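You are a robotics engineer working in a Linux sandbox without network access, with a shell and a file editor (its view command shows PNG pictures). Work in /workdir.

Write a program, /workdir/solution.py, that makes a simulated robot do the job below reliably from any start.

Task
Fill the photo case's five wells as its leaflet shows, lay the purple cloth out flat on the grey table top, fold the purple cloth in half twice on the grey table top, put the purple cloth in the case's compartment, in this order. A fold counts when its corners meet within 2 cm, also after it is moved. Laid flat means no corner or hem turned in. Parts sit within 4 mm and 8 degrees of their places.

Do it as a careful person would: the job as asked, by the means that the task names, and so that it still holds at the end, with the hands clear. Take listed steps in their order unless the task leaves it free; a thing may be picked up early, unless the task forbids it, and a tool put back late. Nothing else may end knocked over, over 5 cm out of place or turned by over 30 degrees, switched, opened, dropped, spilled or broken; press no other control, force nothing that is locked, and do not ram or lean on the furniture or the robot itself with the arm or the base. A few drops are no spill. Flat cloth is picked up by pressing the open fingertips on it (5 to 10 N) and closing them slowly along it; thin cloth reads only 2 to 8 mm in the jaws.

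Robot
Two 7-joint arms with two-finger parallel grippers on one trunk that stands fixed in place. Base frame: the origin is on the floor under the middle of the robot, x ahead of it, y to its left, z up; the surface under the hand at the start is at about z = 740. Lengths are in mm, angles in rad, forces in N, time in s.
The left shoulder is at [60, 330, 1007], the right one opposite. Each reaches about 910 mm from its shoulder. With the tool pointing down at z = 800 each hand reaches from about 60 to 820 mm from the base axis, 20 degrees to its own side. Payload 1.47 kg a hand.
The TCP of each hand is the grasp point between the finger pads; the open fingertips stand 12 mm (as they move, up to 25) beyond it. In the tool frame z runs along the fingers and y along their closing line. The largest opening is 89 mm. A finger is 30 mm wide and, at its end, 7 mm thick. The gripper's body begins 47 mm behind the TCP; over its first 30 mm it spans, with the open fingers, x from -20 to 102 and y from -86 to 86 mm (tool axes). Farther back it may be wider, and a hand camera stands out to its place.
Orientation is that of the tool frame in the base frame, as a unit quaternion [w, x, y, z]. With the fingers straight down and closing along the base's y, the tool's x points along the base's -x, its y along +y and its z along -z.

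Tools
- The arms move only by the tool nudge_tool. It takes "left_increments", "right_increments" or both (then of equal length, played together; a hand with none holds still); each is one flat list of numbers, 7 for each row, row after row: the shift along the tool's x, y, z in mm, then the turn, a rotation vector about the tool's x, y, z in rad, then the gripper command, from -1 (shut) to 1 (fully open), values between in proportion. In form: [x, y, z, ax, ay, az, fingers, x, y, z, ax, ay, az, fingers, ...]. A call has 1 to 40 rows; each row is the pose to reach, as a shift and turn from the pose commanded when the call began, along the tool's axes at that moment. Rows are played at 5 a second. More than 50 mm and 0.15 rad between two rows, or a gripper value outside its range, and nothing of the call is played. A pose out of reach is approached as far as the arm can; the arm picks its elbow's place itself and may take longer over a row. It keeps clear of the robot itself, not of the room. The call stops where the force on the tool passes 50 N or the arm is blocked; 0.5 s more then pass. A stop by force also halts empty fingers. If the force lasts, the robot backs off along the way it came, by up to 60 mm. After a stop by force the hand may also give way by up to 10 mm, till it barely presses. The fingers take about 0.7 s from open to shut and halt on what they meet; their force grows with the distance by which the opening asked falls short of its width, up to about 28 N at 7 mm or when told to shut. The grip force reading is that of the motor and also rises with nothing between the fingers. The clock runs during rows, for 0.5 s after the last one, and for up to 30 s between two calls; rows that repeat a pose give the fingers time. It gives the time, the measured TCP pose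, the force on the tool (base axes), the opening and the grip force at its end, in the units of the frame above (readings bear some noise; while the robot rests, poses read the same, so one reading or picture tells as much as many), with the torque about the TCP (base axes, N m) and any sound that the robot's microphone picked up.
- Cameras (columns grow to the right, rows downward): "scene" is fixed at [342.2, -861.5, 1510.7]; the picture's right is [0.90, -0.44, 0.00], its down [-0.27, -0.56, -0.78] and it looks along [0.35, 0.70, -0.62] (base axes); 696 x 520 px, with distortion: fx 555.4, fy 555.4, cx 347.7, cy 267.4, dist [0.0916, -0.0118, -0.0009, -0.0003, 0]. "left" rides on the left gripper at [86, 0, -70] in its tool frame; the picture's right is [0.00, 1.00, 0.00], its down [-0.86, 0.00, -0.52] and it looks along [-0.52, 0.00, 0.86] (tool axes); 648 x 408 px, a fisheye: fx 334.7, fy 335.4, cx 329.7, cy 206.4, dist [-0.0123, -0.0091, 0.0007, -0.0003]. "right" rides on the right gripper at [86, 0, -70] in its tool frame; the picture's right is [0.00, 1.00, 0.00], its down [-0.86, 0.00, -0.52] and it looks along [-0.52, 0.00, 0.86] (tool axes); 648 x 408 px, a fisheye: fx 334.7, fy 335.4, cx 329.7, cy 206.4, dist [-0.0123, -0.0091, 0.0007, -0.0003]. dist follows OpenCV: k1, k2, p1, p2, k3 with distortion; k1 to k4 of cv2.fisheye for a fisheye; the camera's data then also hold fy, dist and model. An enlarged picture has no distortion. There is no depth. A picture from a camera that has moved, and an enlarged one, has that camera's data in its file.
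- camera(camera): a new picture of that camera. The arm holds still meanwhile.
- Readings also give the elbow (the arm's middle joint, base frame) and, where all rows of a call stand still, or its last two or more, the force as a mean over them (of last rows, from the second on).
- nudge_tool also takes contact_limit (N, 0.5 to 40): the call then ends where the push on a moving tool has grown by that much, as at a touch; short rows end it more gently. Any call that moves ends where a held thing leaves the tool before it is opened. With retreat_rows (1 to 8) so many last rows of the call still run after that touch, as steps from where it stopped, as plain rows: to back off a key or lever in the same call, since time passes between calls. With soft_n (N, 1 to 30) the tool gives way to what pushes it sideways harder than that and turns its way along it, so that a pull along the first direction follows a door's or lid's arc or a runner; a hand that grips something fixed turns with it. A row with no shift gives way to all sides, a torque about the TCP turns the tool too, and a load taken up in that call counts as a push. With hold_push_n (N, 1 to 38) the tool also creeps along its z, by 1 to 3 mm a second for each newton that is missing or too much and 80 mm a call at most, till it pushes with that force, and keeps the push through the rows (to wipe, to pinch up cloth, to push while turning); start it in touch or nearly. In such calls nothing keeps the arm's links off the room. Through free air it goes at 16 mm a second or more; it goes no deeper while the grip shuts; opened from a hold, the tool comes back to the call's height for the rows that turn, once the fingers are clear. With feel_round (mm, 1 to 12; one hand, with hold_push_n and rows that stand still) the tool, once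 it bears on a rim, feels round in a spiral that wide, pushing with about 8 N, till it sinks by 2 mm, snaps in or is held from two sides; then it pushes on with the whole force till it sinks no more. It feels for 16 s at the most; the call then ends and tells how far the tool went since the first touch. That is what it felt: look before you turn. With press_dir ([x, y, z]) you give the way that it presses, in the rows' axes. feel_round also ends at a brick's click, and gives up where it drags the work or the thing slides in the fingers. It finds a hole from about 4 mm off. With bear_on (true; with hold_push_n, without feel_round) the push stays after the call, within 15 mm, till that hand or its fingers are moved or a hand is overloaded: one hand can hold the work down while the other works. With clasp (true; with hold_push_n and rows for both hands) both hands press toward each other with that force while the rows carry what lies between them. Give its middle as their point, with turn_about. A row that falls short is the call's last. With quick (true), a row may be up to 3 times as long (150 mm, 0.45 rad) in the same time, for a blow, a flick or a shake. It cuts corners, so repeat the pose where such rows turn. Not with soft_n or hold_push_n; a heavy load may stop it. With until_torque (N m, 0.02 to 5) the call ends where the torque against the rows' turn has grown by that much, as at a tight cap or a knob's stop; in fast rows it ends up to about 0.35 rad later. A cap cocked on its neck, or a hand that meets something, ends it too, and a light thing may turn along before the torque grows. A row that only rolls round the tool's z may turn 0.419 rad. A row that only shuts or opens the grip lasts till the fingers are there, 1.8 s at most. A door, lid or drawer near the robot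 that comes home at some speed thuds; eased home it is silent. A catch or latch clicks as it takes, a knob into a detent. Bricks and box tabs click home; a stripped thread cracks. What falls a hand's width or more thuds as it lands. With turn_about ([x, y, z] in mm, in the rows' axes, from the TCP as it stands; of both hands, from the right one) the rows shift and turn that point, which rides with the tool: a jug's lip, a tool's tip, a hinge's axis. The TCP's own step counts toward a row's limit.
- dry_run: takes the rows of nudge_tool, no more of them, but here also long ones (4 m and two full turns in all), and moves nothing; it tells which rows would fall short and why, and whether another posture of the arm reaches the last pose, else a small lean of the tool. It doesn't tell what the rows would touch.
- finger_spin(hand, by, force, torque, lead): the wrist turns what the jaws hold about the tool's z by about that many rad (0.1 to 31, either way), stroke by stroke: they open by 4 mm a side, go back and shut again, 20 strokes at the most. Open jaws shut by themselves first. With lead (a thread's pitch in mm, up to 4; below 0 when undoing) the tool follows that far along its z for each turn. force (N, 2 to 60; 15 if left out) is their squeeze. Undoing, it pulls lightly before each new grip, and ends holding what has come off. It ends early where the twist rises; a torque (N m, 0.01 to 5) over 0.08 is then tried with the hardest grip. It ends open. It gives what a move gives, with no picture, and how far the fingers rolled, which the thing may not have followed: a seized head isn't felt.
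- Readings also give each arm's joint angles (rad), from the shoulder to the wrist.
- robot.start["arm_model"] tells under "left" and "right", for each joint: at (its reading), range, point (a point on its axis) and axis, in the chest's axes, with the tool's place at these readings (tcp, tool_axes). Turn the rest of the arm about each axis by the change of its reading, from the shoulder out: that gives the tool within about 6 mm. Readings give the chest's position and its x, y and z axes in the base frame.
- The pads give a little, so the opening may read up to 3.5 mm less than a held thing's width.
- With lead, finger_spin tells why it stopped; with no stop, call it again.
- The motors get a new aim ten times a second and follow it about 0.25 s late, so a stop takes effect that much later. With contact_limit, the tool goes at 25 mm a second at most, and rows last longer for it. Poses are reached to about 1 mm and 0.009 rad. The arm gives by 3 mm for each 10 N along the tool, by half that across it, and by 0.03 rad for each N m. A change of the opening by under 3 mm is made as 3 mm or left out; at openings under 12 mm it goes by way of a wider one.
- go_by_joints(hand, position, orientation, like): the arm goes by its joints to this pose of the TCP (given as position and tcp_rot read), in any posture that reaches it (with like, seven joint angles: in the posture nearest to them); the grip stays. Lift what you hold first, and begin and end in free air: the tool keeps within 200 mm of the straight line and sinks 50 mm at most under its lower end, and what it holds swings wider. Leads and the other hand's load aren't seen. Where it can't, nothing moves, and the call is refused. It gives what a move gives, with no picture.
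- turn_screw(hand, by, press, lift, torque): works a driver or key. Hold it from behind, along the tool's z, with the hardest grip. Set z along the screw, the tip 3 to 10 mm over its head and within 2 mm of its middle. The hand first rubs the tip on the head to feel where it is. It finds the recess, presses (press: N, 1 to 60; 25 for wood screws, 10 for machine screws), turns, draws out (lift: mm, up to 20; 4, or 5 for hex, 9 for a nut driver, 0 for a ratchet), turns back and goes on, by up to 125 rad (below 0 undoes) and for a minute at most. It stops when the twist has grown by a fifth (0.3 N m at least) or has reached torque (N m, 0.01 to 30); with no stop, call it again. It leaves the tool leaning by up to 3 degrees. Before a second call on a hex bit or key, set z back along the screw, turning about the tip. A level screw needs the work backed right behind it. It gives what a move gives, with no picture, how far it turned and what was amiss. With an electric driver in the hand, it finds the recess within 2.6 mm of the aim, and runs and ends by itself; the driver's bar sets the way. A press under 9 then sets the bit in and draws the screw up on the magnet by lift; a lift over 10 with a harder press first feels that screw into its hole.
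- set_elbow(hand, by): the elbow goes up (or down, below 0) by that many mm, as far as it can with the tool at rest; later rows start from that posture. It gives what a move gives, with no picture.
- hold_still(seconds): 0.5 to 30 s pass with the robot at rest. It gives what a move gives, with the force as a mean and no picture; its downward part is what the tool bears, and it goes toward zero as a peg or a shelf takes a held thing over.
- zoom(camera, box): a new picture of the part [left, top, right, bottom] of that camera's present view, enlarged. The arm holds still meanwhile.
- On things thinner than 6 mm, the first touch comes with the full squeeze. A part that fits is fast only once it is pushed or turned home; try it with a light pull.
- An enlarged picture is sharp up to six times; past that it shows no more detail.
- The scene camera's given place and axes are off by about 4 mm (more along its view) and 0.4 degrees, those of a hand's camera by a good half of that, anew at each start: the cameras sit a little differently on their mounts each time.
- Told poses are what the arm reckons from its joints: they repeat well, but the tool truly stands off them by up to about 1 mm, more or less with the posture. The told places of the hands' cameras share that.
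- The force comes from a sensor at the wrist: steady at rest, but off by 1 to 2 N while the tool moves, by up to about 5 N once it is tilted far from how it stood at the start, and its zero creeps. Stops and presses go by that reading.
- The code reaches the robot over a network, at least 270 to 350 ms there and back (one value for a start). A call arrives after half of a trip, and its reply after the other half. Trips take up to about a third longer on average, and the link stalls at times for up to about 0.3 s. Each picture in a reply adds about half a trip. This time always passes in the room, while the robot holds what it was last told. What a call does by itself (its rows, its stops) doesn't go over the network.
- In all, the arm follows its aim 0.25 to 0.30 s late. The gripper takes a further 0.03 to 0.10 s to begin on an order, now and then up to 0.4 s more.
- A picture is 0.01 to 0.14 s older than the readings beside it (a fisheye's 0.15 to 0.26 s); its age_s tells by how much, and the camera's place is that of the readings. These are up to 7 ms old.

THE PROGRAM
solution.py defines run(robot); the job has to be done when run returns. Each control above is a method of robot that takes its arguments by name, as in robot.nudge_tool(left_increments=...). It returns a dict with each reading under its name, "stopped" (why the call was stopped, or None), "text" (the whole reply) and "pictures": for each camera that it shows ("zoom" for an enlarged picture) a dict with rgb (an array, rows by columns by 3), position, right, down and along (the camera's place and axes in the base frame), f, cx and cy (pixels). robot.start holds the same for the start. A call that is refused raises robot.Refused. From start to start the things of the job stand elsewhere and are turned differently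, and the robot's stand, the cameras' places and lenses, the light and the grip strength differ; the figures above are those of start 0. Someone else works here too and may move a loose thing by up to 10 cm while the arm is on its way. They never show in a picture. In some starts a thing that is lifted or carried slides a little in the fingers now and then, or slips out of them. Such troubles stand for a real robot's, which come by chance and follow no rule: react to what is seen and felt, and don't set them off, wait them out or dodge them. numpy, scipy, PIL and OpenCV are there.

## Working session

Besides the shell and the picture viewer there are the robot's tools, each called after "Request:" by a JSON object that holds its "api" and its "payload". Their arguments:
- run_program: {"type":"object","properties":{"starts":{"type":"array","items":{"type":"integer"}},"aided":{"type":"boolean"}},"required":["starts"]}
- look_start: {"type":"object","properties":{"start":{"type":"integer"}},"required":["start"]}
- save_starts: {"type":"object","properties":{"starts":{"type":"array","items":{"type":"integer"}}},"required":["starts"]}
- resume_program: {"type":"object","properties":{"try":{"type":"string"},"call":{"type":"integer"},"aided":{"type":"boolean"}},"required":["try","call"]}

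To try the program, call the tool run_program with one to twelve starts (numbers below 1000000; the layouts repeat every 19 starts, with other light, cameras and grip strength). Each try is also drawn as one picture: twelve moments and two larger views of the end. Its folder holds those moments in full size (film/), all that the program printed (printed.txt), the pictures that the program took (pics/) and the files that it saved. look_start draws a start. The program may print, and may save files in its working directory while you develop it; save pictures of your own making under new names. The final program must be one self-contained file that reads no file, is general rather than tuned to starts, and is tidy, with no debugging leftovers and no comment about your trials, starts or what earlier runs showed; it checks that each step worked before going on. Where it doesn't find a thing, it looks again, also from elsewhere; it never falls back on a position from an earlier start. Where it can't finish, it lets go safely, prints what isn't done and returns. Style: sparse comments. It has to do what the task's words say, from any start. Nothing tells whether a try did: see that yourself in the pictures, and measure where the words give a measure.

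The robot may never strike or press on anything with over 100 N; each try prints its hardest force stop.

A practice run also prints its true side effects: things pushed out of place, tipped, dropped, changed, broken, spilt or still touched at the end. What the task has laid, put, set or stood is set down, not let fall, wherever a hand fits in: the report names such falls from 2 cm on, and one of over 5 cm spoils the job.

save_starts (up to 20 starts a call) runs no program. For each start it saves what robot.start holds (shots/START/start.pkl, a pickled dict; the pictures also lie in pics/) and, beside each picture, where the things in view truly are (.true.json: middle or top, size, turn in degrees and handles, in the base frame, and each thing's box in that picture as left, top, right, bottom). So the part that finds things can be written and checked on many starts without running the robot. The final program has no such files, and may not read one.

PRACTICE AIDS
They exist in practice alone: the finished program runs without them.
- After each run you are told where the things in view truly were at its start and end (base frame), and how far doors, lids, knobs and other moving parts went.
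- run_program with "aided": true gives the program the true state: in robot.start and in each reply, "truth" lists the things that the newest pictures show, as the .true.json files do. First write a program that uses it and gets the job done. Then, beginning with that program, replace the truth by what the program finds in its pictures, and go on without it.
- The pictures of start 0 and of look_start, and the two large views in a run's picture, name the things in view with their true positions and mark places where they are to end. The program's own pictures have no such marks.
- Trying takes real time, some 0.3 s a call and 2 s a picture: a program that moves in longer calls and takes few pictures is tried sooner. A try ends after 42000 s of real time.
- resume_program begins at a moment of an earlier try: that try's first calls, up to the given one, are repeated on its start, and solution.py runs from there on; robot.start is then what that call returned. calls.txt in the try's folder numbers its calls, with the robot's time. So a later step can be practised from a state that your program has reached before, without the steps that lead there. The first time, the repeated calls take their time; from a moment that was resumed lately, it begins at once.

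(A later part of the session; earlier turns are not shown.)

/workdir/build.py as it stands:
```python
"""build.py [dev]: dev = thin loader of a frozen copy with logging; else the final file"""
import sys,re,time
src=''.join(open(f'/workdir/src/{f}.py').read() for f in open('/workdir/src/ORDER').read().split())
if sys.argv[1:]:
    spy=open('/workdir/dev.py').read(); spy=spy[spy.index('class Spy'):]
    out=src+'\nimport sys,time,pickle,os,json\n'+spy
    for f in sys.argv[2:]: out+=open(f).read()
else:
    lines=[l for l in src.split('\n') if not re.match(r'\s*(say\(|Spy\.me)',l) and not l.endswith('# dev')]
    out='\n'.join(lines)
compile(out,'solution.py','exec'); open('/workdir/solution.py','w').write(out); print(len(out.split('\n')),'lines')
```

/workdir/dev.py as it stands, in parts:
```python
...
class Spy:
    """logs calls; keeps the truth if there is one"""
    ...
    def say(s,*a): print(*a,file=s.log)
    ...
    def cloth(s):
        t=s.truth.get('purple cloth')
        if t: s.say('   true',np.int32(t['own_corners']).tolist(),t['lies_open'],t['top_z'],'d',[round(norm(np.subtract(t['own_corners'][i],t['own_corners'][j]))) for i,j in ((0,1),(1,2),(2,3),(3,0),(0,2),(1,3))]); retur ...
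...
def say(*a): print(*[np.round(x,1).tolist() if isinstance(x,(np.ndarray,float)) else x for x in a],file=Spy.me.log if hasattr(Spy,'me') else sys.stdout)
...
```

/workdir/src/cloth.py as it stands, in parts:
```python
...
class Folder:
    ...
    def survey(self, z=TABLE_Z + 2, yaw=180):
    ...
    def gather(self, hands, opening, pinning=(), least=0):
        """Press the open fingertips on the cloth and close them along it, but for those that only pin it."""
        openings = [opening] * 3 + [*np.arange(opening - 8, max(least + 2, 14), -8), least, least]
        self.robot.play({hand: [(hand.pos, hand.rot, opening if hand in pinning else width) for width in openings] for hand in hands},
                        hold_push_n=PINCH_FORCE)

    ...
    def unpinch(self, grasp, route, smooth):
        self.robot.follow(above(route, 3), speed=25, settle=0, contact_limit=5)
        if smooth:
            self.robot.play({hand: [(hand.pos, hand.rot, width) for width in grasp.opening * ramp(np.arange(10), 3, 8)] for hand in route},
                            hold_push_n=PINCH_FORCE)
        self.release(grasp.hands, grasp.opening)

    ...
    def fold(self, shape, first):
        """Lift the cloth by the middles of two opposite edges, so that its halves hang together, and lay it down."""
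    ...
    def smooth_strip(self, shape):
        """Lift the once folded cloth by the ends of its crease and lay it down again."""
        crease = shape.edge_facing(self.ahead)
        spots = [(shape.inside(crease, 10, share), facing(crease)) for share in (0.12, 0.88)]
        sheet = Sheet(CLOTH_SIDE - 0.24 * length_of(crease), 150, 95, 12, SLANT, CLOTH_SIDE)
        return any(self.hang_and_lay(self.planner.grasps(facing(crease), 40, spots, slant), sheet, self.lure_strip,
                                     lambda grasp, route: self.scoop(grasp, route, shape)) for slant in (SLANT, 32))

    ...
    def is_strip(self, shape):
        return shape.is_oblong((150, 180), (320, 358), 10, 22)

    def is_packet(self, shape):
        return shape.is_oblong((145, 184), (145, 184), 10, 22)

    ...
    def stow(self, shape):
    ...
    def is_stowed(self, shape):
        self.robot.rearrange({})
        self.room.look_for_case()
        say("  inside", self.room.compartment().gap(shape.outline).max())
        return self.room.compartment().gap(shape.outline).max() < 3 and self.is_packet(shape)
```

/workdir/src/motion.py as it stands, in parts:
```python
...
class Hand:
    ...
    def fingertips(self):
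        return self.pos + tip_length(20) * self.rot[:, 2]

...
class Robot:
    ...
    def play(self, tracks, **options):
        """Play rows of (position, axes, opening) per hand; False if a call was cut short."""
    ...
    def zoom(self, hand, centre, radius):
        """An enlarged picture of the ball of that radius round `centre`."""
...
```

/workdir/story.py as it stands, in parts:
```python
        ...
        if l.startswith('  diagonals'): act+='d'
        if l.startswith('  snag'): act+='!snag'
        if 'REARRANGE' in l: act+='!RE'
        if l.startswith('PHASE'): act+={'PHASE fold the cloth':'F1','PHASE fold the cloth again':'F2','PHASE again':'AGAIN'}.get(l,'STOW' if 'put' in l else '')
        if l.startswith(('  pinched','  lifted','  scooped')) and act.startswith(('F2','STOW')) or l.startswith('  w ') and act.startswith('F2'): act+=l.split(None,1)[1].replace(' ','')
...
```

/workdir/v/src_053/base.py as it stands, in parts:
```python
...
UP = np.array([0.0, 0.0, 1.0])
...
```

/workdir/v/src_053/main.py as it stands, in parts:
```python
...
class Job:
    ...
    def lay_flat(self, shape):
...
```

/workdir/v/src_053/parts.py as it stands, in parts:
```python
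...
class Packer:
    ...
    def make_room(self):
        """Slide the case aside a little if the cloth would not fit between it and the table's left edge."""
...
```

```bash
cd /workdir && cat > v/x_bite.py <<'EOF'

Spy.cap=68*60
VARS=dict(A=(48,16,13),B=(48,10,10),C=(43,0,10),D=(48,0,10))
def _bite(self,hand,opening):
    _,least,rise=VARS[self.var]; b=self.robot
    self.gather([hand],opening,least=least); w=hand.width; z=hand.pos[2]
    b.play({hand:[(hand.pos+rise*min(1,(k+1)/2)*UP,hand.rot,least if k<3 else 0) for k in range(7)]})
    say('  BITE',self.var,w,hand.width,hand.pos[2]-z)
Folder.bite=_bite
_pinch0=Folder.pinch
def _pinch(self,grasp,route,shape=None,double=False):
    global THIN_RIDGE
    if not double: return _pinch0(self,grasp,route,shape)
    THIN_RIDGE=0; b=self.robot
    if not _pinch0(self,grasp,route,shape,True): return False
    h=grasp.hands[0]; b.zoom(h,h.fingertips()-18*UP,55); say('  PIC',Spy.me.n); Spy.me.cloth()
    if self.real and h.width>2.45: return True
    self.unpinch(grasp,route,False); return False
Folder.pinch=_pinch
def _work(self):
    x=Spy.me; f=self.folder; f.chance=np.random.default_rng(x.no)
    self.room.survey(); self.done=1; self.packer.make_room()
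    s=f.survey(); k=x.no
    while 1:
        s=self.lay_flat(s); say('PHASE fold the cloth'); f.fold(s,True); s=f.survey(745)
        while f.is_strip(s):
            f.var='ABCD'[k%4]; k+=1; f.W2=VARS[f.var][0]; f.real=time.time()-x.t0>52*60
            say('PHASE fold the cloth again'); f.fold(s,False); s=f.survey(747)
            if s.share<0.33:
                f.is_packet(s); say('PHASE put'); f.stow(s); s=f.survey(754); say('SUCCESS',f.is_stowed(s)); return
            for _ in range(2):
                say('PHASE smooth'); ok=f.smooth_strip(s); s=f.survey(745)
                if not ok: say('NO SMOOTH')
                if not ok or f.is_strip(s): break
        say('PHASE again')
Job.work=_work
EOF
sed -i "s/'PHASE again':'AGAIN'}/'PHASE again':'AGAIN','PHASE smooth':'F1s'}/; s/    if l.startswith('  snag')/    if l.startswith('  BITE'): act+=' '.join(l.split()[1:4])\n        if l.startswith('  snag')/" story.py
python3 build.py dev v/x_bite.py
```

```text
2248 lines
```

Request:
{"api": "run_program", "payload": {"starts": [104,106,107,108,109,110,111,112,114,116,119,121], "aided": true}}

```text
start 104: the program ran to its end; ended at 924 s after 327 calls; force stops 0; side effects: none; picture: runs/054_start104/film.png
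truly, at the start (base frame, mm): orange photo case middle [425.0, -301.0, 753.0], turned -75.0 degrees; puck light middle [523.0, -525.0, 765.0], turned -90.0 degrees; macro lens middle [279.0, -502.0, 768.0], turned -112.0 degrees; ball head middle [337.0, -525.0, 777.0], turned -90.0 degrees; putty pot middle [449.0, -525.0, 767.0], turned -90.0 degrees; lens spray middle [352.0, -456.0, 751.0], turned 137.0 degrees; purple cloth middle [388.0, 1.0, 760.0], its own corners [[395.0, 116.0, 741.0], [452.0, -10.0, 741.0], [312.0, -42.0, 741.0], [317.0, -39.0, 741.0]], 23% lying open; grey table top top [599.0, -160.0, 740.0], turned 90.0 degrees; case's compartment top [479.0, -286.0, 745.0], turned -75.0 degrees; narrow plywood board middle [405.0, -525.0, 744.0], turned -90.0 degrees; cross coupler middle [545.0, -685.0, 753.0], turned -45.0 degrees; nylon spacer middle [640.0, -680.0, 758.0], turned -90.0 degrees; nylon spacer middle [640.0, -710.0, 758.0], turned -90.0 degrees; teal gear motor middle [545.0, -786.0, 758.0], turned -90.0 degrees; roller post middle [715.0, -658.0, 760.0], turned -90.0 degrees; pin rack middle [640.0, -725.0, 747.0], turned -90.0 degrees
truly, at the end (base frame, mm): orange photo case middle [425.0, -301.0, 753.0], turned -75.0 degrees; puck light middle [523.0, -525.0, 765.0], turned -90.0 degrees; macro lens middle [279.0, -502.0, 768.0], turned -112.0 degrees; ball head middle [337.0, -525.0, 777.0], turned -90.0 degrees; putty pot middle [449.0, -525.0, 767.0], turned -90.0 degrees; lens spray middle [352.0, -456.0, 751.0], turned 137.0 degrees; purple cloth middle [469.0, -277.0, 748.0], its own corners [[377.0, -213.0, 753.0], [368.0, -248.0, 746.0], [371.0, -212.0, 746.0], [378.0, -209.0, 755.0]], 27% lying open; grey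 table top top [599.0, -160.0, 740.0], turned 90.0 degrees; case's compartment top [479.0, -286.0, 745.0], turned -75.0 degrees; narrow plywood board middle [405.0, -525.0, 744.0], turned -90.0 degrees; cross coupler middle [545.0, -685.0, 753.0], turned -45.0 degrees
Done: the wells are filled and the cloth lies folded in the compartment.

start 106: the program ran to its end; ended at 1152 s after 394 calls; force stops 0; side effects: none; picture: runs/054_start106/film.png
truly, at the start (base frame, mm): orange photo case middle [492.0, -174.0, 753.0], turned -68.0 degrees; puck light middle [579.0, -443.0, 765.0], turned -8.0 degrees; macro lens middle [327.0, -437.0, 768.0], turned -85.0 degrees; ball head middle [391.0, -431.0, 777.0], turned -85.0 degrees; putty pot middle [503.0, -420.0, 767.0], turned -85.0 degrees; lens spray middle [449.0, -354.0, 751.0], turned -175.0 degrees; purple cloth middle [435.0, 158.0, 758.0], its own corners [[469.0, 264.0, 741.0], [489.0, 133.0, 741.0], [365.0, 131.0, 757.0], [344.0, 148.0, 741.0]], 25% lying open; grey table top top [649.0, -60.0, 740.0], turned 90.0 degrees; case's compartment top [544.0, -153.0, 745.0], turned -68.0 degrees; narrow plywood board middle [459.0, -425.0, 744.0], turned -85.0 degrees
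truly, at the end (base frame, mm): orange photo case middle [492.0, -174.0, 753.0], turned -68.0 degrees; puck light middle [579.0, -443.0, 765.0], turned -8.0 degrees; macro lens middle [327.0, -437.0, 768.0], turned -85.0 degrees; ball head middle [391.0, -431.0, 777.0], turned -85.0 degrees; putty pot middle [503.0, -420.0, 767.0], turned -85.0 degrees; lens spray middle [449.0, -354.0, 751.0], turned -175.0 degrees; purple cloth middle [549.0, 102.0, 749.0], its own corners [[697.0, 165.0, 741.0], [709.0, 142.0, 769.0], [478.0, 148.0, 743.0], [443.0, 165.0, 749.0]], 36% lying open; grey table top top [649.0, -60.0, 740.0], turned 90.0 degrees; case's compartment top [544.0, -152.0, 745.0], turned -68.0 degrees; narrow plywood board middle [459.0, -425.0, 744.0], turned -85.0 degrees; cross coupler middle [595.0, -585.0, 753.0], turned -45.0 degrees; teal gear motor middle [595.0, -686.0, 758.0], turned -90.0 degrees; nylon spacer middle [690.0, -580.0, 758.0], turned -90.0 degrees
Stopped: CAP. Not done: lay the cloth flat, fold the cloth, fold the cloth again, put the cloth in the compartment.

start 107: the program ran to its end; ended at 954 s after 313 calls; force stops 0; side effects: none; picture: runs/054_start107/film.png
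truly, at the start (base frame, mm): orange photo case middle [577.0, -225.0, 753.0], turned -87.0 degrees; puck light middle [574.0, -439.0, 765.0], turned -93.0 degrees; macro lens middle [325.0, -426.0, 768.0], turned -93.0 degrees; ball head middle [392.0, -359.0, 754.0], turned 61.0 degrees; putty pot middle [511.0, -459.0, 767.0], turned -149.0 degrees; lens spray middle [453.0, -441.0, 780.0], turned 13.0 degrees; purple cloth middle [387.0, 87.0, 759.0], its own corners [[386.0, 209.0, 741.0], [445.0, 94.0, 741.0], [340.0, 42.0, 763.0], [365.0, -2.0, 762.0]], 22% lying open; grey table top top [649.0, -60.0, 740.0], turned 90.0 degrees; case's compartment top [633.0, -222.0, 745.0], turned -87.0 degrees; narrow plywood board middle [456.0, -433.0, 744.0], turned -93.0 degrees
truly, at the end (base frame, mm): orange photo case middle [577.0, -225.0, 753.0], turned -87.0 degrees; puck light middle [574.0, -439.0, 765.0], turned -93.0 degrees; macro lens middle [325.0, -426.0, 768.0], turned -93.0 degrees; ball head middle [392.0, -359.0, 754.0], turned 61.0 degrees; putty pot middle [511.0, -459.0, 767.0], turned -149.0 degrees; lens spray middle [453.0, -441.0, 780.0], turned 13.0 degrees; purple cloth middle [502.0, 129.0, 750.0], its own corners [[576.0, 44.0, 741.0], [430.0, 69.0, 741.0], [482.0, 352.0, 765.0], [401.0, 79.0, 741.0]], 33% lying open; grey table top top [649.0, -60.0, 740.0], turned 90.0 degrees; case's compartment top [633.0, -222.0, 745.0], turned -87.0 degrees; narrow plywood board middle [456.0, -433.0, 744.0], turned -93.0 degrees; cross coupler middle [595.0, -585.0, 753.0], turned -45.0 degrees; teal gear motor middle [595.0, -686.0, 758.0], turned -90.0 degrees; nylon spacer middle [690.0, -580.0, 758.0], turned -90.0 degrees
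Stopped: CAP. Not done: lay the cloth flat, fold the cloth, fold the cloth again, put the cloth in the compartment.

start 108: the program ran to its end; ended at 968 s after 307 calls; force stops 0; side effects: none; picture: runs/054_start108/film.png
truly, at the start (base frame, mm): orange photo case middle [437.0, -180.0, 753.0], turned -95.0 degrees; puck light middle [522.0, -393.0, 765.0], turned -111.0 degrees; macro lens middle [273.0, -375.0, 768.0], turned -90.0 degrees; ball head middle [337.0, -375.0, 777.0], turned -90.0 degrees; putty pot middle [448.0, -403.0, 767.0], turned -139.0 degrees; lens spray middle [362.0, -307.0, 762.0], turned -140.0 degrees; purple cloth middle [389.0, 92.0, 757.0], its own corners [[389.0, 211.0, 741.0], [443.0, 95.0, 741.0], [311.0, -6.0, 789.0], [334.0, 15.0, 753.0]], 22% lying open; grey table top top [599.0, -10.0, 740.0], turned 90.0 degrees; case's compartment top [493.0, -184.0, 745.0], turned -95.0 degrees; narrow plywood board middle [405.0, -375.0, 744.0], turned -90.0 degrees; photo kit leaflet middle [835.0, -172.0, 873.0], turned -77.0 degrees; cross coupler middle [545.0, -535.0, 753.0], turned -45.0 degrees; nylon spacer middle [640.0, -530.0, 758.0], turned -90.0 degrees; roller post middle [715.0, -508.0, 760.0], turned -90.0 degrees; nylon spacer middle [640.0, -560.0, 758.0], turned -90.0 degrees; pin rack middle [640.0, -575.0, 747.0], turned -90.0 degrees
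truly, at the end (base frame, mm): orange photo case middle [437.0, -180.0, 753.0], turned -95.0 degrees; puck light middle [522.0, -393.0, 765.0], turned -111.0 degrees; macro lens middle [273.0, -375.0, 768.0], turned -90.0 degrees; ball head middle [337.0, -375.0, 777.0], turned -90.0 degrees; putty pot middle [448.0, -403.0, 767.0], turned -139.0 degrees; lens spray middle [362.0, -307.0, 762.0], turned -140.0 degrees; purple cloth middle [479.0, 161.0, 750.0], its own corners [[548.0, 241.0, 763.0], [394.0, 245.0, 749.0], [431.0, 275.0, 742.0], [570.0, 20.0, 742.0]], 38% lying open; grey table top top [599.0, -10.0, 740.0], turned 90.0 degrees; case's compartment top [493.0, -184.0, 745.0], turned -95.0 degrees; narrow plywood board middle [405.0, -375.0, 744.0], turned -90.0 degrees; cross coupler middle [545.0, -535.0, 753.0], turned -45.0 degrees; teal gear motor middle [545.0, -636.0, 758.0], turned -90.0 degrees; nylon spacer middle [640.0, -530.0, 758.0], turned -90.0 degrees; nylon spacer middle [640.0, -560.0, 758.0], turned -90.0 degrees; brass thumb nut middle [640.0, -590.0, 754.0], turned -90.0 degrees; pin rack middle [640.0, -575.0, 747.0], turned -90.0 degrees
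Stopped: CAP. Not done: lay the cloth flat, fold the cloth, fold the cloth again, put the cloth in the compartment.

start 109: the program ran to its end; ended at 1181 s after 432 calls; force stops 0; side effects: none; picture: runs/054_start109/film.png
truly, at the start (base frame, mm): orange photo case middle [416.0, -238.0, 753.0], turned -91.0 degrees; puck light middle [525.0, -450.0, 765.0], turned -90.0 degrees; macro lens middle [273.0, -425.0, 768.0], turned -90.0 degrees; ball head middle [337.0, -425.0, 777.0], turned -90.0 degrees; putty pot middle [462.0, -397.0, 767.0], turned 8.0 degrees; lens spray middle [392.0, -425.0, 780.0], turned -90.0 degrees; purple cloth middle [358.0, 99.0, 761.0], its own corners [[374.0, 207.0, 741.0], [427.0, 87.0, 741.0], [259.0, -32.0, 764.0], [297.0, 83.0, 741.0]], 22% lying open; grey table top top [599.0, -60.0, 740.0], turned 90.0 degrees; case's compartment top [472.0, -239.0, 745.0], turned -91.0 degrees; narrow plywood board middle [405.0, -425.0, 744.0], turned -90.0 degrees
truly, at the end (base frame, mm): orange photo case middle [416.0, -238.0, 753.0], turned -91.0 degrees; puck light middle [525.0, -450.0, 765.0], turned -90.0 degrees; macro lens middle [273.0, -425.0, 768.0], turned -90.0 degrees; ball head middle [337.0, -425.0, 777.0], turned -90.0 degrees; putty pot middle [462.0, -397.0, 767.0], turned 8.0 degrees; lens spray middle [392.0, -425.0, 780.0], turned -90.0 degrees; purple cloth middle [449.0, 164.0, 741.0], its own corners [[380.0, 388.0, 741.0], [656.0, 227.0, 741.0], [519.0, -68.0, 741.0], [225.0, 100.0, 742.0]], 99% lying open; grey table top top [599.0, -60.0, 740.0], turned 90.0 degrees; case's compartment top [472.0, -239.0, 745.0], turned -91.0 degrees; narrow plywood board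 middle [405.0, -425.0, 744.0], turned -90.0 degrees; cross coupler middle [545.0, -585.0, 753.0], turned -45.0 degrees; nylon spacer middle [640.0, -580.0, 758.0], turned -90.0 degrees; teal gear motor middle [545.0, -686.0, 758.0], turned -90.0 degrees; nylon spacer middle [640.0, -610.0, 758.0], turned -90.0 degrees; brass thumb nut middle [640.0, -640.0, 754.0], turned -90.0 degrees; pin rack middle [640.0, -625.0, 747.0], turned -90.0 degrees
Stopped: CAP. Not done: lay the cloth flat, fold the cloth, fold the cloth again, put the cloth in the compartment.

start 110: the program ran to its end; ended at 1080 s after 382 calls; force stops 0; side effects: none; picture: runs/054_start110/film.png
truly, at the start (base frame, mm): orange photo case middle [464.0, -128.0, 753.0], turned 73.0 degrees; puck light middle [508.0, -393.0, 765.0], turned 83.0 degrees; macro lens middle [275.0, -355.0, 768.0], turned -94.0 degrees; ball head middle [339.0, -359.0, 777.0], turned -94.0 degrees; putty pot middle [435.0, -331.0, 767.0], turned 94.0 degrees; lens spray middle [400.0, -385.0, 780.0], turned -83.0 degrees; purple cloth middle [334.0, 171.0, 757.0], its own corners [[360.0, 288.0, 741.0], [392.0, 157.0, 740.0], [214.0, 107.0, 767.0], [235.0, 119.0, 741.0]], 27% lying open; grey table top top [599.0, -10.0, 740.0], turned 90.0 degrees; case's compartment top [411.0, -112.0, 745.0], turned 73.0 degrees; narrow plywood board middle [406.0, -364.0, 744.0], turned -94.0 degrees; cross coupler middle [545.0, -535.0, 753.0], turned -45.0 degrees; photo kit leaflet middle [836.0, -81.0, 873.0], turned -76.0 degrees
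truly, at the end (base frame, mm): orange photo case middle [464.0, -128.0, 753.0], turned 73.0 degrees; puck light middle [508.0, -393.0, 765.0], turned 83.0 degrees; macro lens middle [275.0, -355.0, 768.0], turned -94.0 degrees; ball head middle [339.0, -359.0, 777.0], turned -94.0 degrees; putty pot middle [435.0, -331.0, 767.0], turned 94.0 degrees; lens spray middle [400.0, -385.0, 780.0], turned -83.0 degrees; purple cloth middle [573.0, 160.0, 749.0], its own corners [[494.0, 260.0, 757.0], [623.0, 25.0, 752.0], [634.0, -7.0, 744.0], [705.0, 316.0, 747.0]], 48% lying open; grey table top top [599.0, -10.0, 740.0], turned 90.0 degrees; case's compartment top [411.0, -112.0, 745.0], turned 73.0 degrees; narrow plywood board middle [406.0, -364.0, 744.0], turned -94.0 degrees; cross coupler middle [545.0, -535.0, 753.0], turned -45.0 degrees; teal gear motor middle [545.0, -636.0, 758.0], turned -90.0 degrees; nylon spacer middle [640.0, -530.0, 758.0], turned -90.0 degrees; nylon spacer middle [640.0, -560.0, 758.0], turned -90.0 degrees; brass thumb nut middle [640.0, -590.0, 754.0], turned -90.0 degrees; pin rack middle [640.0, -575.0, 747.0], turned -90.0 degrees
Stopped: CAP. Not done: lay the cloth flat, fold the cloth, fold the cloth again, put the cloth in the compartment.

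start 111: the program ran to its end; ended at 1062 s after 393 calls; force stops 0; side effects: none; picture: runs/054_start111/film.png
truly, at the start (base frame, mm): orange photo case middle [555.0, -127.0, 753.0], turned -6.0 degrees; puck light middle [572.0, -394.0, 765.0], turned -95.0 degrees; macro lens middle [323.0, -372.0, 768.0], turned -95.0 degrees; ball head middle [379.0, -342.0, 777.0], turned -60.0 degrees; putty pot middle [498.0, -388.0, 767.0], turned -95.0 degrees; lens spray middle [432.0, -392.0, 780.0], turned -73.0 degrees; purple cloth middle [402.0, 188.0, 758.0], its own corners [[430.0, 295.0, 741.0], [469.0, 169.0, 742.0], [283.0, 90.0, 741.0], [383.0, 119.0, 768.0]], 21% lying open; grey table top top [649.0, -10.0, 740.0], turned 90.0 degrees; case's compartment top [561.0, -72.0, 745.0], turned -6.0 degrees; narrow plywood board middle [454.0, -384.0, 744.0], turned -95.0 degrees
truly, at the end (base frame, mm): orange photo case middle [555.0, -128.0, 753.0], turned -6.0 degrees; puck light middle [572.0, -394.0, 765.0], turned -95.0 degrees; macro lens middle [323.0, -372.0, 768.0], turned -95.0 degrees; ball head middle [379.0, -342.0, 777.0], turned -60.0 degrees; putty pot middle [498.0, -388.0, 767.0], turned -95.0 degrees; lens spray middle [432.0, -392.0, 780.0], turned -73.0 degrees; purple cloth middle [379.0, 221.0, 750.0], its own corners [[351.0, 296.0, 741.0], [328.0, 320.0, 741.0], [420.0, 334.0, 741.0], [448.0, 286.0, 741.0]], 29% lying open; grey table top top [649.0, -10.0, 740.0], turned 90.0 degrees; case's compartment top [562.0, -72.0, 745.0], turned -6.0 degrees; narrow plywood board middle [454.0, -384.0, 744.0], turned -95.0 degrees; cross coupler middle [595.0, -535.0, 753.0], turned -45.0 degrees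; teal gear motor middle [595.0, -636.0, 758.0], turned -90.0 degrees; nylon spacer middle [690.0, -530.0, 758.0], turned -90.0 degrees; nylon spacer middle [690.0, -560.0, 758.0], turned -90.0 degrees
Stopped: CAP. Not done: lay the cloth flat, fold the cloth, fold the cloth again, put the cloth in the compartment.

start 112: the program ran to its end; ended at 1052 s after 377 calls; force stops 0; side effects: none; picture: runs/054_start112/film.png
truly, at the start (base frame, mm): orange photo case middle [557.0, -100.0, 753.0], turned -78.0 degrees; puck light middle [578.0, -294.0, 765.0], turned 83.0 degrees; macro lens middle [323.0, -325.0, 768.0], turned -90.0 degrees; ball head middle [387.0, -325.0, 777.0], turned -90.0 degrees; putty pot middle [442.0, -264.0, 756.0], turned -174.0 degrees; lens spray middle [472.0, -341.0, 780.0], turned -49.0 degrees; purple cloth middle [453.0, 97.0, 759.0], its own corners [[447.0, 213.0, 741.0], [514.0, 94.0, 742.0], [367.0, -1.0, 741.0], [404.0, 4.0, 796.0]], 22% lying open; grey table top top [648.0, 40.0, 740.0], turned 90.0 degrees; case's compartment top [612.0, -88.0, 745.0], turned -78.0 degrees; narrow plywood board middle [455.0, -325.0, 744.0], turned -90.0 degrees; cross coupler middle [595.0, -485.0, 753.0], turned -45.0 degrees
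truly, at the end (base frame, mm): orange photo case middle [557.0, -100.0, 753.0], turned -78.0 degrees; puck light middle [578.0, -294.0, 765.0], turned 83.0 degrees; macro lens middle [323.0, -325.0, 768.0], turned -90.0 degrees; ball head middle [387.0, -325.0, 777.0], turned -90.0 degrees; putty pot middle [442.0, -264.0, 756.0], turned -174.0 degrees; lens spray middle [472.0, -341.0, 780.0], turned -49.0 degrees; purple cloth middle [460.0, 257.0, 742.0], its own corners [[597.0, 457.0, 750.0], [658.0, 127.0, 741.0], [322.0, 58.0, 752.0], [278.0, 377.0, 750.0]], 98% lying open; grey table top top [648.0, 40.0, 740.0], turned 90.0 degrees; case's compartment top [612.0, -88.0, 745.0], turned -78.0 degrees; narrow plywood board middle [455.0, -325.0, 744.0], turned -90.0 degrees; cross coupler middle [595.0, -485.0, 753.0], turned -45.0 degrees; teal gear motor middle [595.0, -586.0, 758.0], turned -90.0 degrees; nylon spacer middle [690.0, -480.0, 758.0], turned -90.0 degrees; nylon spacer middle [690.0, -510.0, 758.0], turned -90.0 degrees; brass thumb nut middle [690.0, -540.0, 754.0], turned -90.0 degrees; pin rack middle [690.0, -525.0, 747.0], turned -90.0 degrees
Stopped: CAP. Not done: lay the cloth flat, fold the cloth, fold the cloth again, put the cloth in the compartment.

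start 114: the program ran to its end; ended at 1094 s after 391 calls; force stops 0; side effects: none; picture: runs/054_start114/film.png
truly, at the start (base frame, mm): orange photo case middle [561.0, -133.0, 753.0], turned -84.0 degrees; puck light middle [625.0, -392.0, 765.0], turned -102.0 degrees; macro lens middle [380.0, -341.0, 768.0], turned -102.0 degrees; ball head middle [435.0, -374.0, 777.0], turned 131.0 degrees; putty pot middle [562.0, -387.0, 767.0], turned -48.0 degrees; lens spray middle [497.0, -365.0, 780.0], turned -102.0 degrees; purple cloth middle [423.0, 136.0, 759.0], its own corners [[456.0, 253.0, 741.0], [487.0, 131.0, 741.0], [344.0, 103.0, 741.0], [334.0, 107.0, 741.0]], 25% lying open; grey table top top [699.0, -10.0, 740.0], turned 90.0 degrees; case's compartment top [617.0, -127.0, 745.0], turned -84.0 degrees; narrow plywood board middle [509.0, -368.0, 744.0], turned -102.0 degrees; cross coupler middle [645.0, -535.0, 753.0], turned -45.0 degrees; nylon spacer middle [740.0, -530.0, 758.0], turned -90.0 degrees; nylon spacer middle [740.0, -560.0, 758.0], turned -90.0 degrees; teal gear motor middle [645.0, -636.0, 758.0], turned -90.0 degrees; roller post middle [815.0, -508.0, 760.0], turned -90.0 degrees; pin rack middle [740.0, -575.0, 747.0], turned -90.0 degrees
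truly, at the end (base frame, mm): orange photo case middle [561.0, -133.0, 753.0], turned -84.0 degrees; puck light middle [625.0, -392.0, 765.0], turned -102.0 degrees; macro lens middle [380.0, -341.0, 768.0], turned -102.0 degrees; ball head middle [435.0, -374.0, 777.0], turned 131.0 degrees; putty pot middle [562.0, -387.0, 767.0], turned -48.0 degrees; lens spray middle [497.0, -365.0, 780.0], turned -102.0 degrees; purple cloth middle [539.0, 129.0, 753.0], its own corners [[441.0, 199.0, 744.0], [510.0, 135.0, 741.0], [436.0, 193.0, 755.0], [739.0, 149.0, 755.0]], 30% lying open; grey table top top [699.0, -10.0, 740.0], turned 90.0 degrees; case's compartment top [617.0, -127.0, 745.0], turned -84.0 degrees; narrow plywood board middle [509.0, -368.0, 744.0], turned -102.0 degrees; cross coupler middle [645.0, -535.0, 753.0], turned -45.0 degrees; teal gear motor middle [645.0, -636.0, 758.0], turned -90.0 degrees
Stopped: CAP. Not done: lay the cloth flat, fold the cloth, fold the cloth again, put the cloth in the compartment.

start 116: the program ran to its end; ended at 1016 s after 367 calls; force stops 0; side effects: none; picture: runs/054_start116/film.png
truly, at the start (base frame, mm): orange photo case middle [480.0, -259.0, 753.0], turned -80.0 degrees; puck light middle [572.0, -470.0, 765.0], turned -87.0 degrees; macro lens middle [322.0, -484.0, 768.0], turned -87.0 degrees; ball head middle [386.0, -481.0, 777.0], turned -87.0 degrees; putty pot middle [462.0, -485.0, 767.0], turned -143.0 degrees; lens spray middle [414.0, -410.0, 762.0], turned -175.0 degrees; purple cloth middle [369.0, -31.0, 757.0], its own corners [[383.0, 95.0, 741.0], [422.0, -29.0, 741.0], [264.0, -122.0, 757.0], [232.0, -77.0, 723.0]], 29% lying open; grey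 table top top [648.0, -110.0, 740.0], turned 90.0 degrees; case's compartment top [535.0, -250.0, 745.0], turned -80.0 degrees; narrow plywood board middle [454.0, -477.0, 744.0], turned -87.0 degrees; cross coupler middle [595.0, -635.0, 753.0], turned -45.0 degrees
truly, at the end (base frame, mm): orange photo case middle [481.0, -260.0, 753.0], turned -80.0 degrees; puck light middle [572.0, -470.0, 765.0], turned -87.0 degrees; macro lens middle [322.0, -484.0, 768.0], turned -87.0 degrees; ball head middle [386.0, -481.0, 777.0], turned -87.0 degrees; putty pot middle [462.0, -485.0, 767.0], turned -143.0 degrees; lens spray middle [414.0, -410.0, 762.0], turned -175.0 degrees; purple cloth middle [533.0, -245.0, 747.0], its own corners [[444.0, -178.0, 748.0], [439.0, -181.0, 746.0], [439.0, -170.0, 746.0], [444.0, -169.0, 747.0]], 27% lying open; grey table top top [648.0, -110.0, 740.0], turned 90.0 degrees; case's compartment top [536.0, -251.0, 745.0], turned -80.0 degrees; narrow plywood board middle [454.0, -477.0, 744.0], turned -87.0 degrees; cross coupler middle [595.0, -635.0, 753.0], turned -45.0 degrees
Done: the wells are filled and the cloth lies folded in the compartment.

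start 119: the program ran to its end; ended at 1045 s after 365 calls; force stops 0; side effects: none; picture: runs/054_start119/film.png
truly, at the start (base frame, mm): orange photo case middle [382.0, -108.0, 753.0], turned 10.0 degrees; puck light middle [524.0, -384.0, 765.0], turned -105.0 degrees; macro lens middle [278.0, -398.0, 768.0], turned -89.0 degrees; ball head middle [353.0, -347.0, 777.0], turned 7.0 degrees; putty pot middle [453.0, -371.0, 767.0], turned -89.0 degrees; lens spray middle [396.0, -372.0, 780.0], turned -89.0 degrees; purple cloth middle [376.0, 159.0, 761.0], its own corners [[392.0, 261.0, 741.0], [427.0, 128.0, 741.0], [279.0, 91.0, 769.0], [278.0, 98.0, 741.0]], 24% lying open; grey table top top [599.0, -10.0, 740.0], turned 90.0 degrees; case's compartment top [372.0, -53.0, 745.0], turned 10.0 degrees; narrow plywood board middle [409.0, -372.0, 744.0], turned -89.0 degrees
truly, at the end (base frame, mm): orange photo case middle [383.0, -109.0, 753.0], turned 10.0 degrees; puck light middle [524.0, -384.0, 765.0], turned -105.0 degrees; macro lens middle [278.0, -398.0, 768.0], turned -89.0 degrees; ball head middle [353.0, -347.0, 777.0], turned 7.0 degrees; putty pot middle [453.0, -371.0, 767.0], turned -89.0 degrees; lens spray middle [396.0, -372.0, 780.0], turned -89.0 degrees; purple cloth middle [370.0, -47.0, 748.0], its own corners [[429.0, 53.0, 752.0], [423.0, 54.0, 746.0], [440.0, 37.0, 751.0], [427.0, 37.0, 764.0]], 26% lying open; grey table top top [599.0, -10.0, 740.0], turned 90.0 degrees; case's compartment top [373.0, -54.0, 745.0], turned 10.0 degrees; narrow plywood board middle [409.0, -372.0, 744.0], turned -89.0 degrees; cross coupler middle [545.0, -535.0, 753.0], turned -45.0 degrees; teal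 gear motor middle [545.0, -636.0, 758.0], turned -90.0 degrees; nylon spacer middle [640.0, -530.0, 758.0], turned -90.0 degrees; nylon spacer middle [640.0, -560.0, 758.0], turned -90.0 degrees; brass thumb nut middle [640.0, -590.0, 754.0], turned -90.0 degrees; pin rack middle [640.0, -575.0, 747.0], turned -90.0 degrees
Done: the wells are filled and the cloth lies folded in the compartment.

start 121: the program ran to its end; ended at 1039 s after 371 calls; force stops 0; side effects: none; picture: runs/054_start121/film.png
truly, at the start (base frame, mm): orange photo case middle [445.0, -109.0, 753.0], turned -45.0 degrees; puck light middle [519.0, -400.0, 765.0], turned 2.0 degrees; macro lens middle [275.0, -394.0, 768.0], turned 136.0 degrees; ball head middle [337.0, -375.0, 777.0], turned -90.0 degrees; putty pot middle [438.0, -408.0, 767.0], turned 1.0 degrees; lens spray middle [410.0, -364.0, 780.0], turned -70.0 degrees; purple cloth middle [377.0, 144.0, 759.0], its own corners [[387.0, 256.0, 741.0], [435.0, 139.0, 741.0], [269.0, 68.0, 741.0], [364.0, 52.0, 782.0]], 23% lying open; grey table top top [599.0, -10.0, 740.0], turned 90.0 degrees; case's compartment top [485.0, -70.0, 745.0], turned -45.0 degrees; narrow plywood board middle [405.0, -375.0, 744.0], turned -90.0 degrees
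truly, at the end (base frame, mm): orange photo case middle [445.0, -109.0, 753.0], turned -45.0 degrees; puck light middle [519.0, -400.0, 765.0], turned 2.0 degrees; macro lens middle [275.0, -394.0, 768.0], turned 136.0 degrees; ball head middle [337.0, -375.0, 777.0], turned -90.0 degrees; putty pot middle [438.0, -408.0, 767.0], turned 1.0 degrees; lens spray middle [410.0, -364.0, 780.0], turned -70.0 degrees; purple cloth middle [351.0, 295.0, 744.0], its own corners [[265.0, 443.0, 741.0], [270.0, 428.0, 773.0], [257.0, 101.0, 745.0], [324.0, 289.0, 750.0]], 47% lying open; grey table top top [599.0, -10.0, 740.0], turned 90.0 degrees; case's compartment top [485.0, -70.0, 745.0], turned -45.0 degrees; narrow plywood board middle [405.0, -375.0, 744.0], turned -90.0 degrees; cross coupler middle [545.0, -535.0, 753.0], turned -45.0 degrees; teal gear motor middle [545.0, -636.0, 758.0], turned -90.0 degrees; nylon spacer middle [640.0, -530.0, 758.0], turned -90.0 degrees; nylon spacer middle [640.0, -560.0, 758.0], turned -90.0 degrees; brass thumb nut middle [640.0, -590.0, 754.0], turned -90.0 degrees; pin rack middle [640.0, -575.0, 747.0], turned -90.0 degrees
truly, parts that move: door lever turns from 0 (shut) to 40 (open) degrees: -0 at the start, -0 to -0 on the way, -0 at the end
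Stopped: CAP. Not done: lay the cloth flat, fold the cloth, fold the cloth again, put the cloth in the compartment.
```

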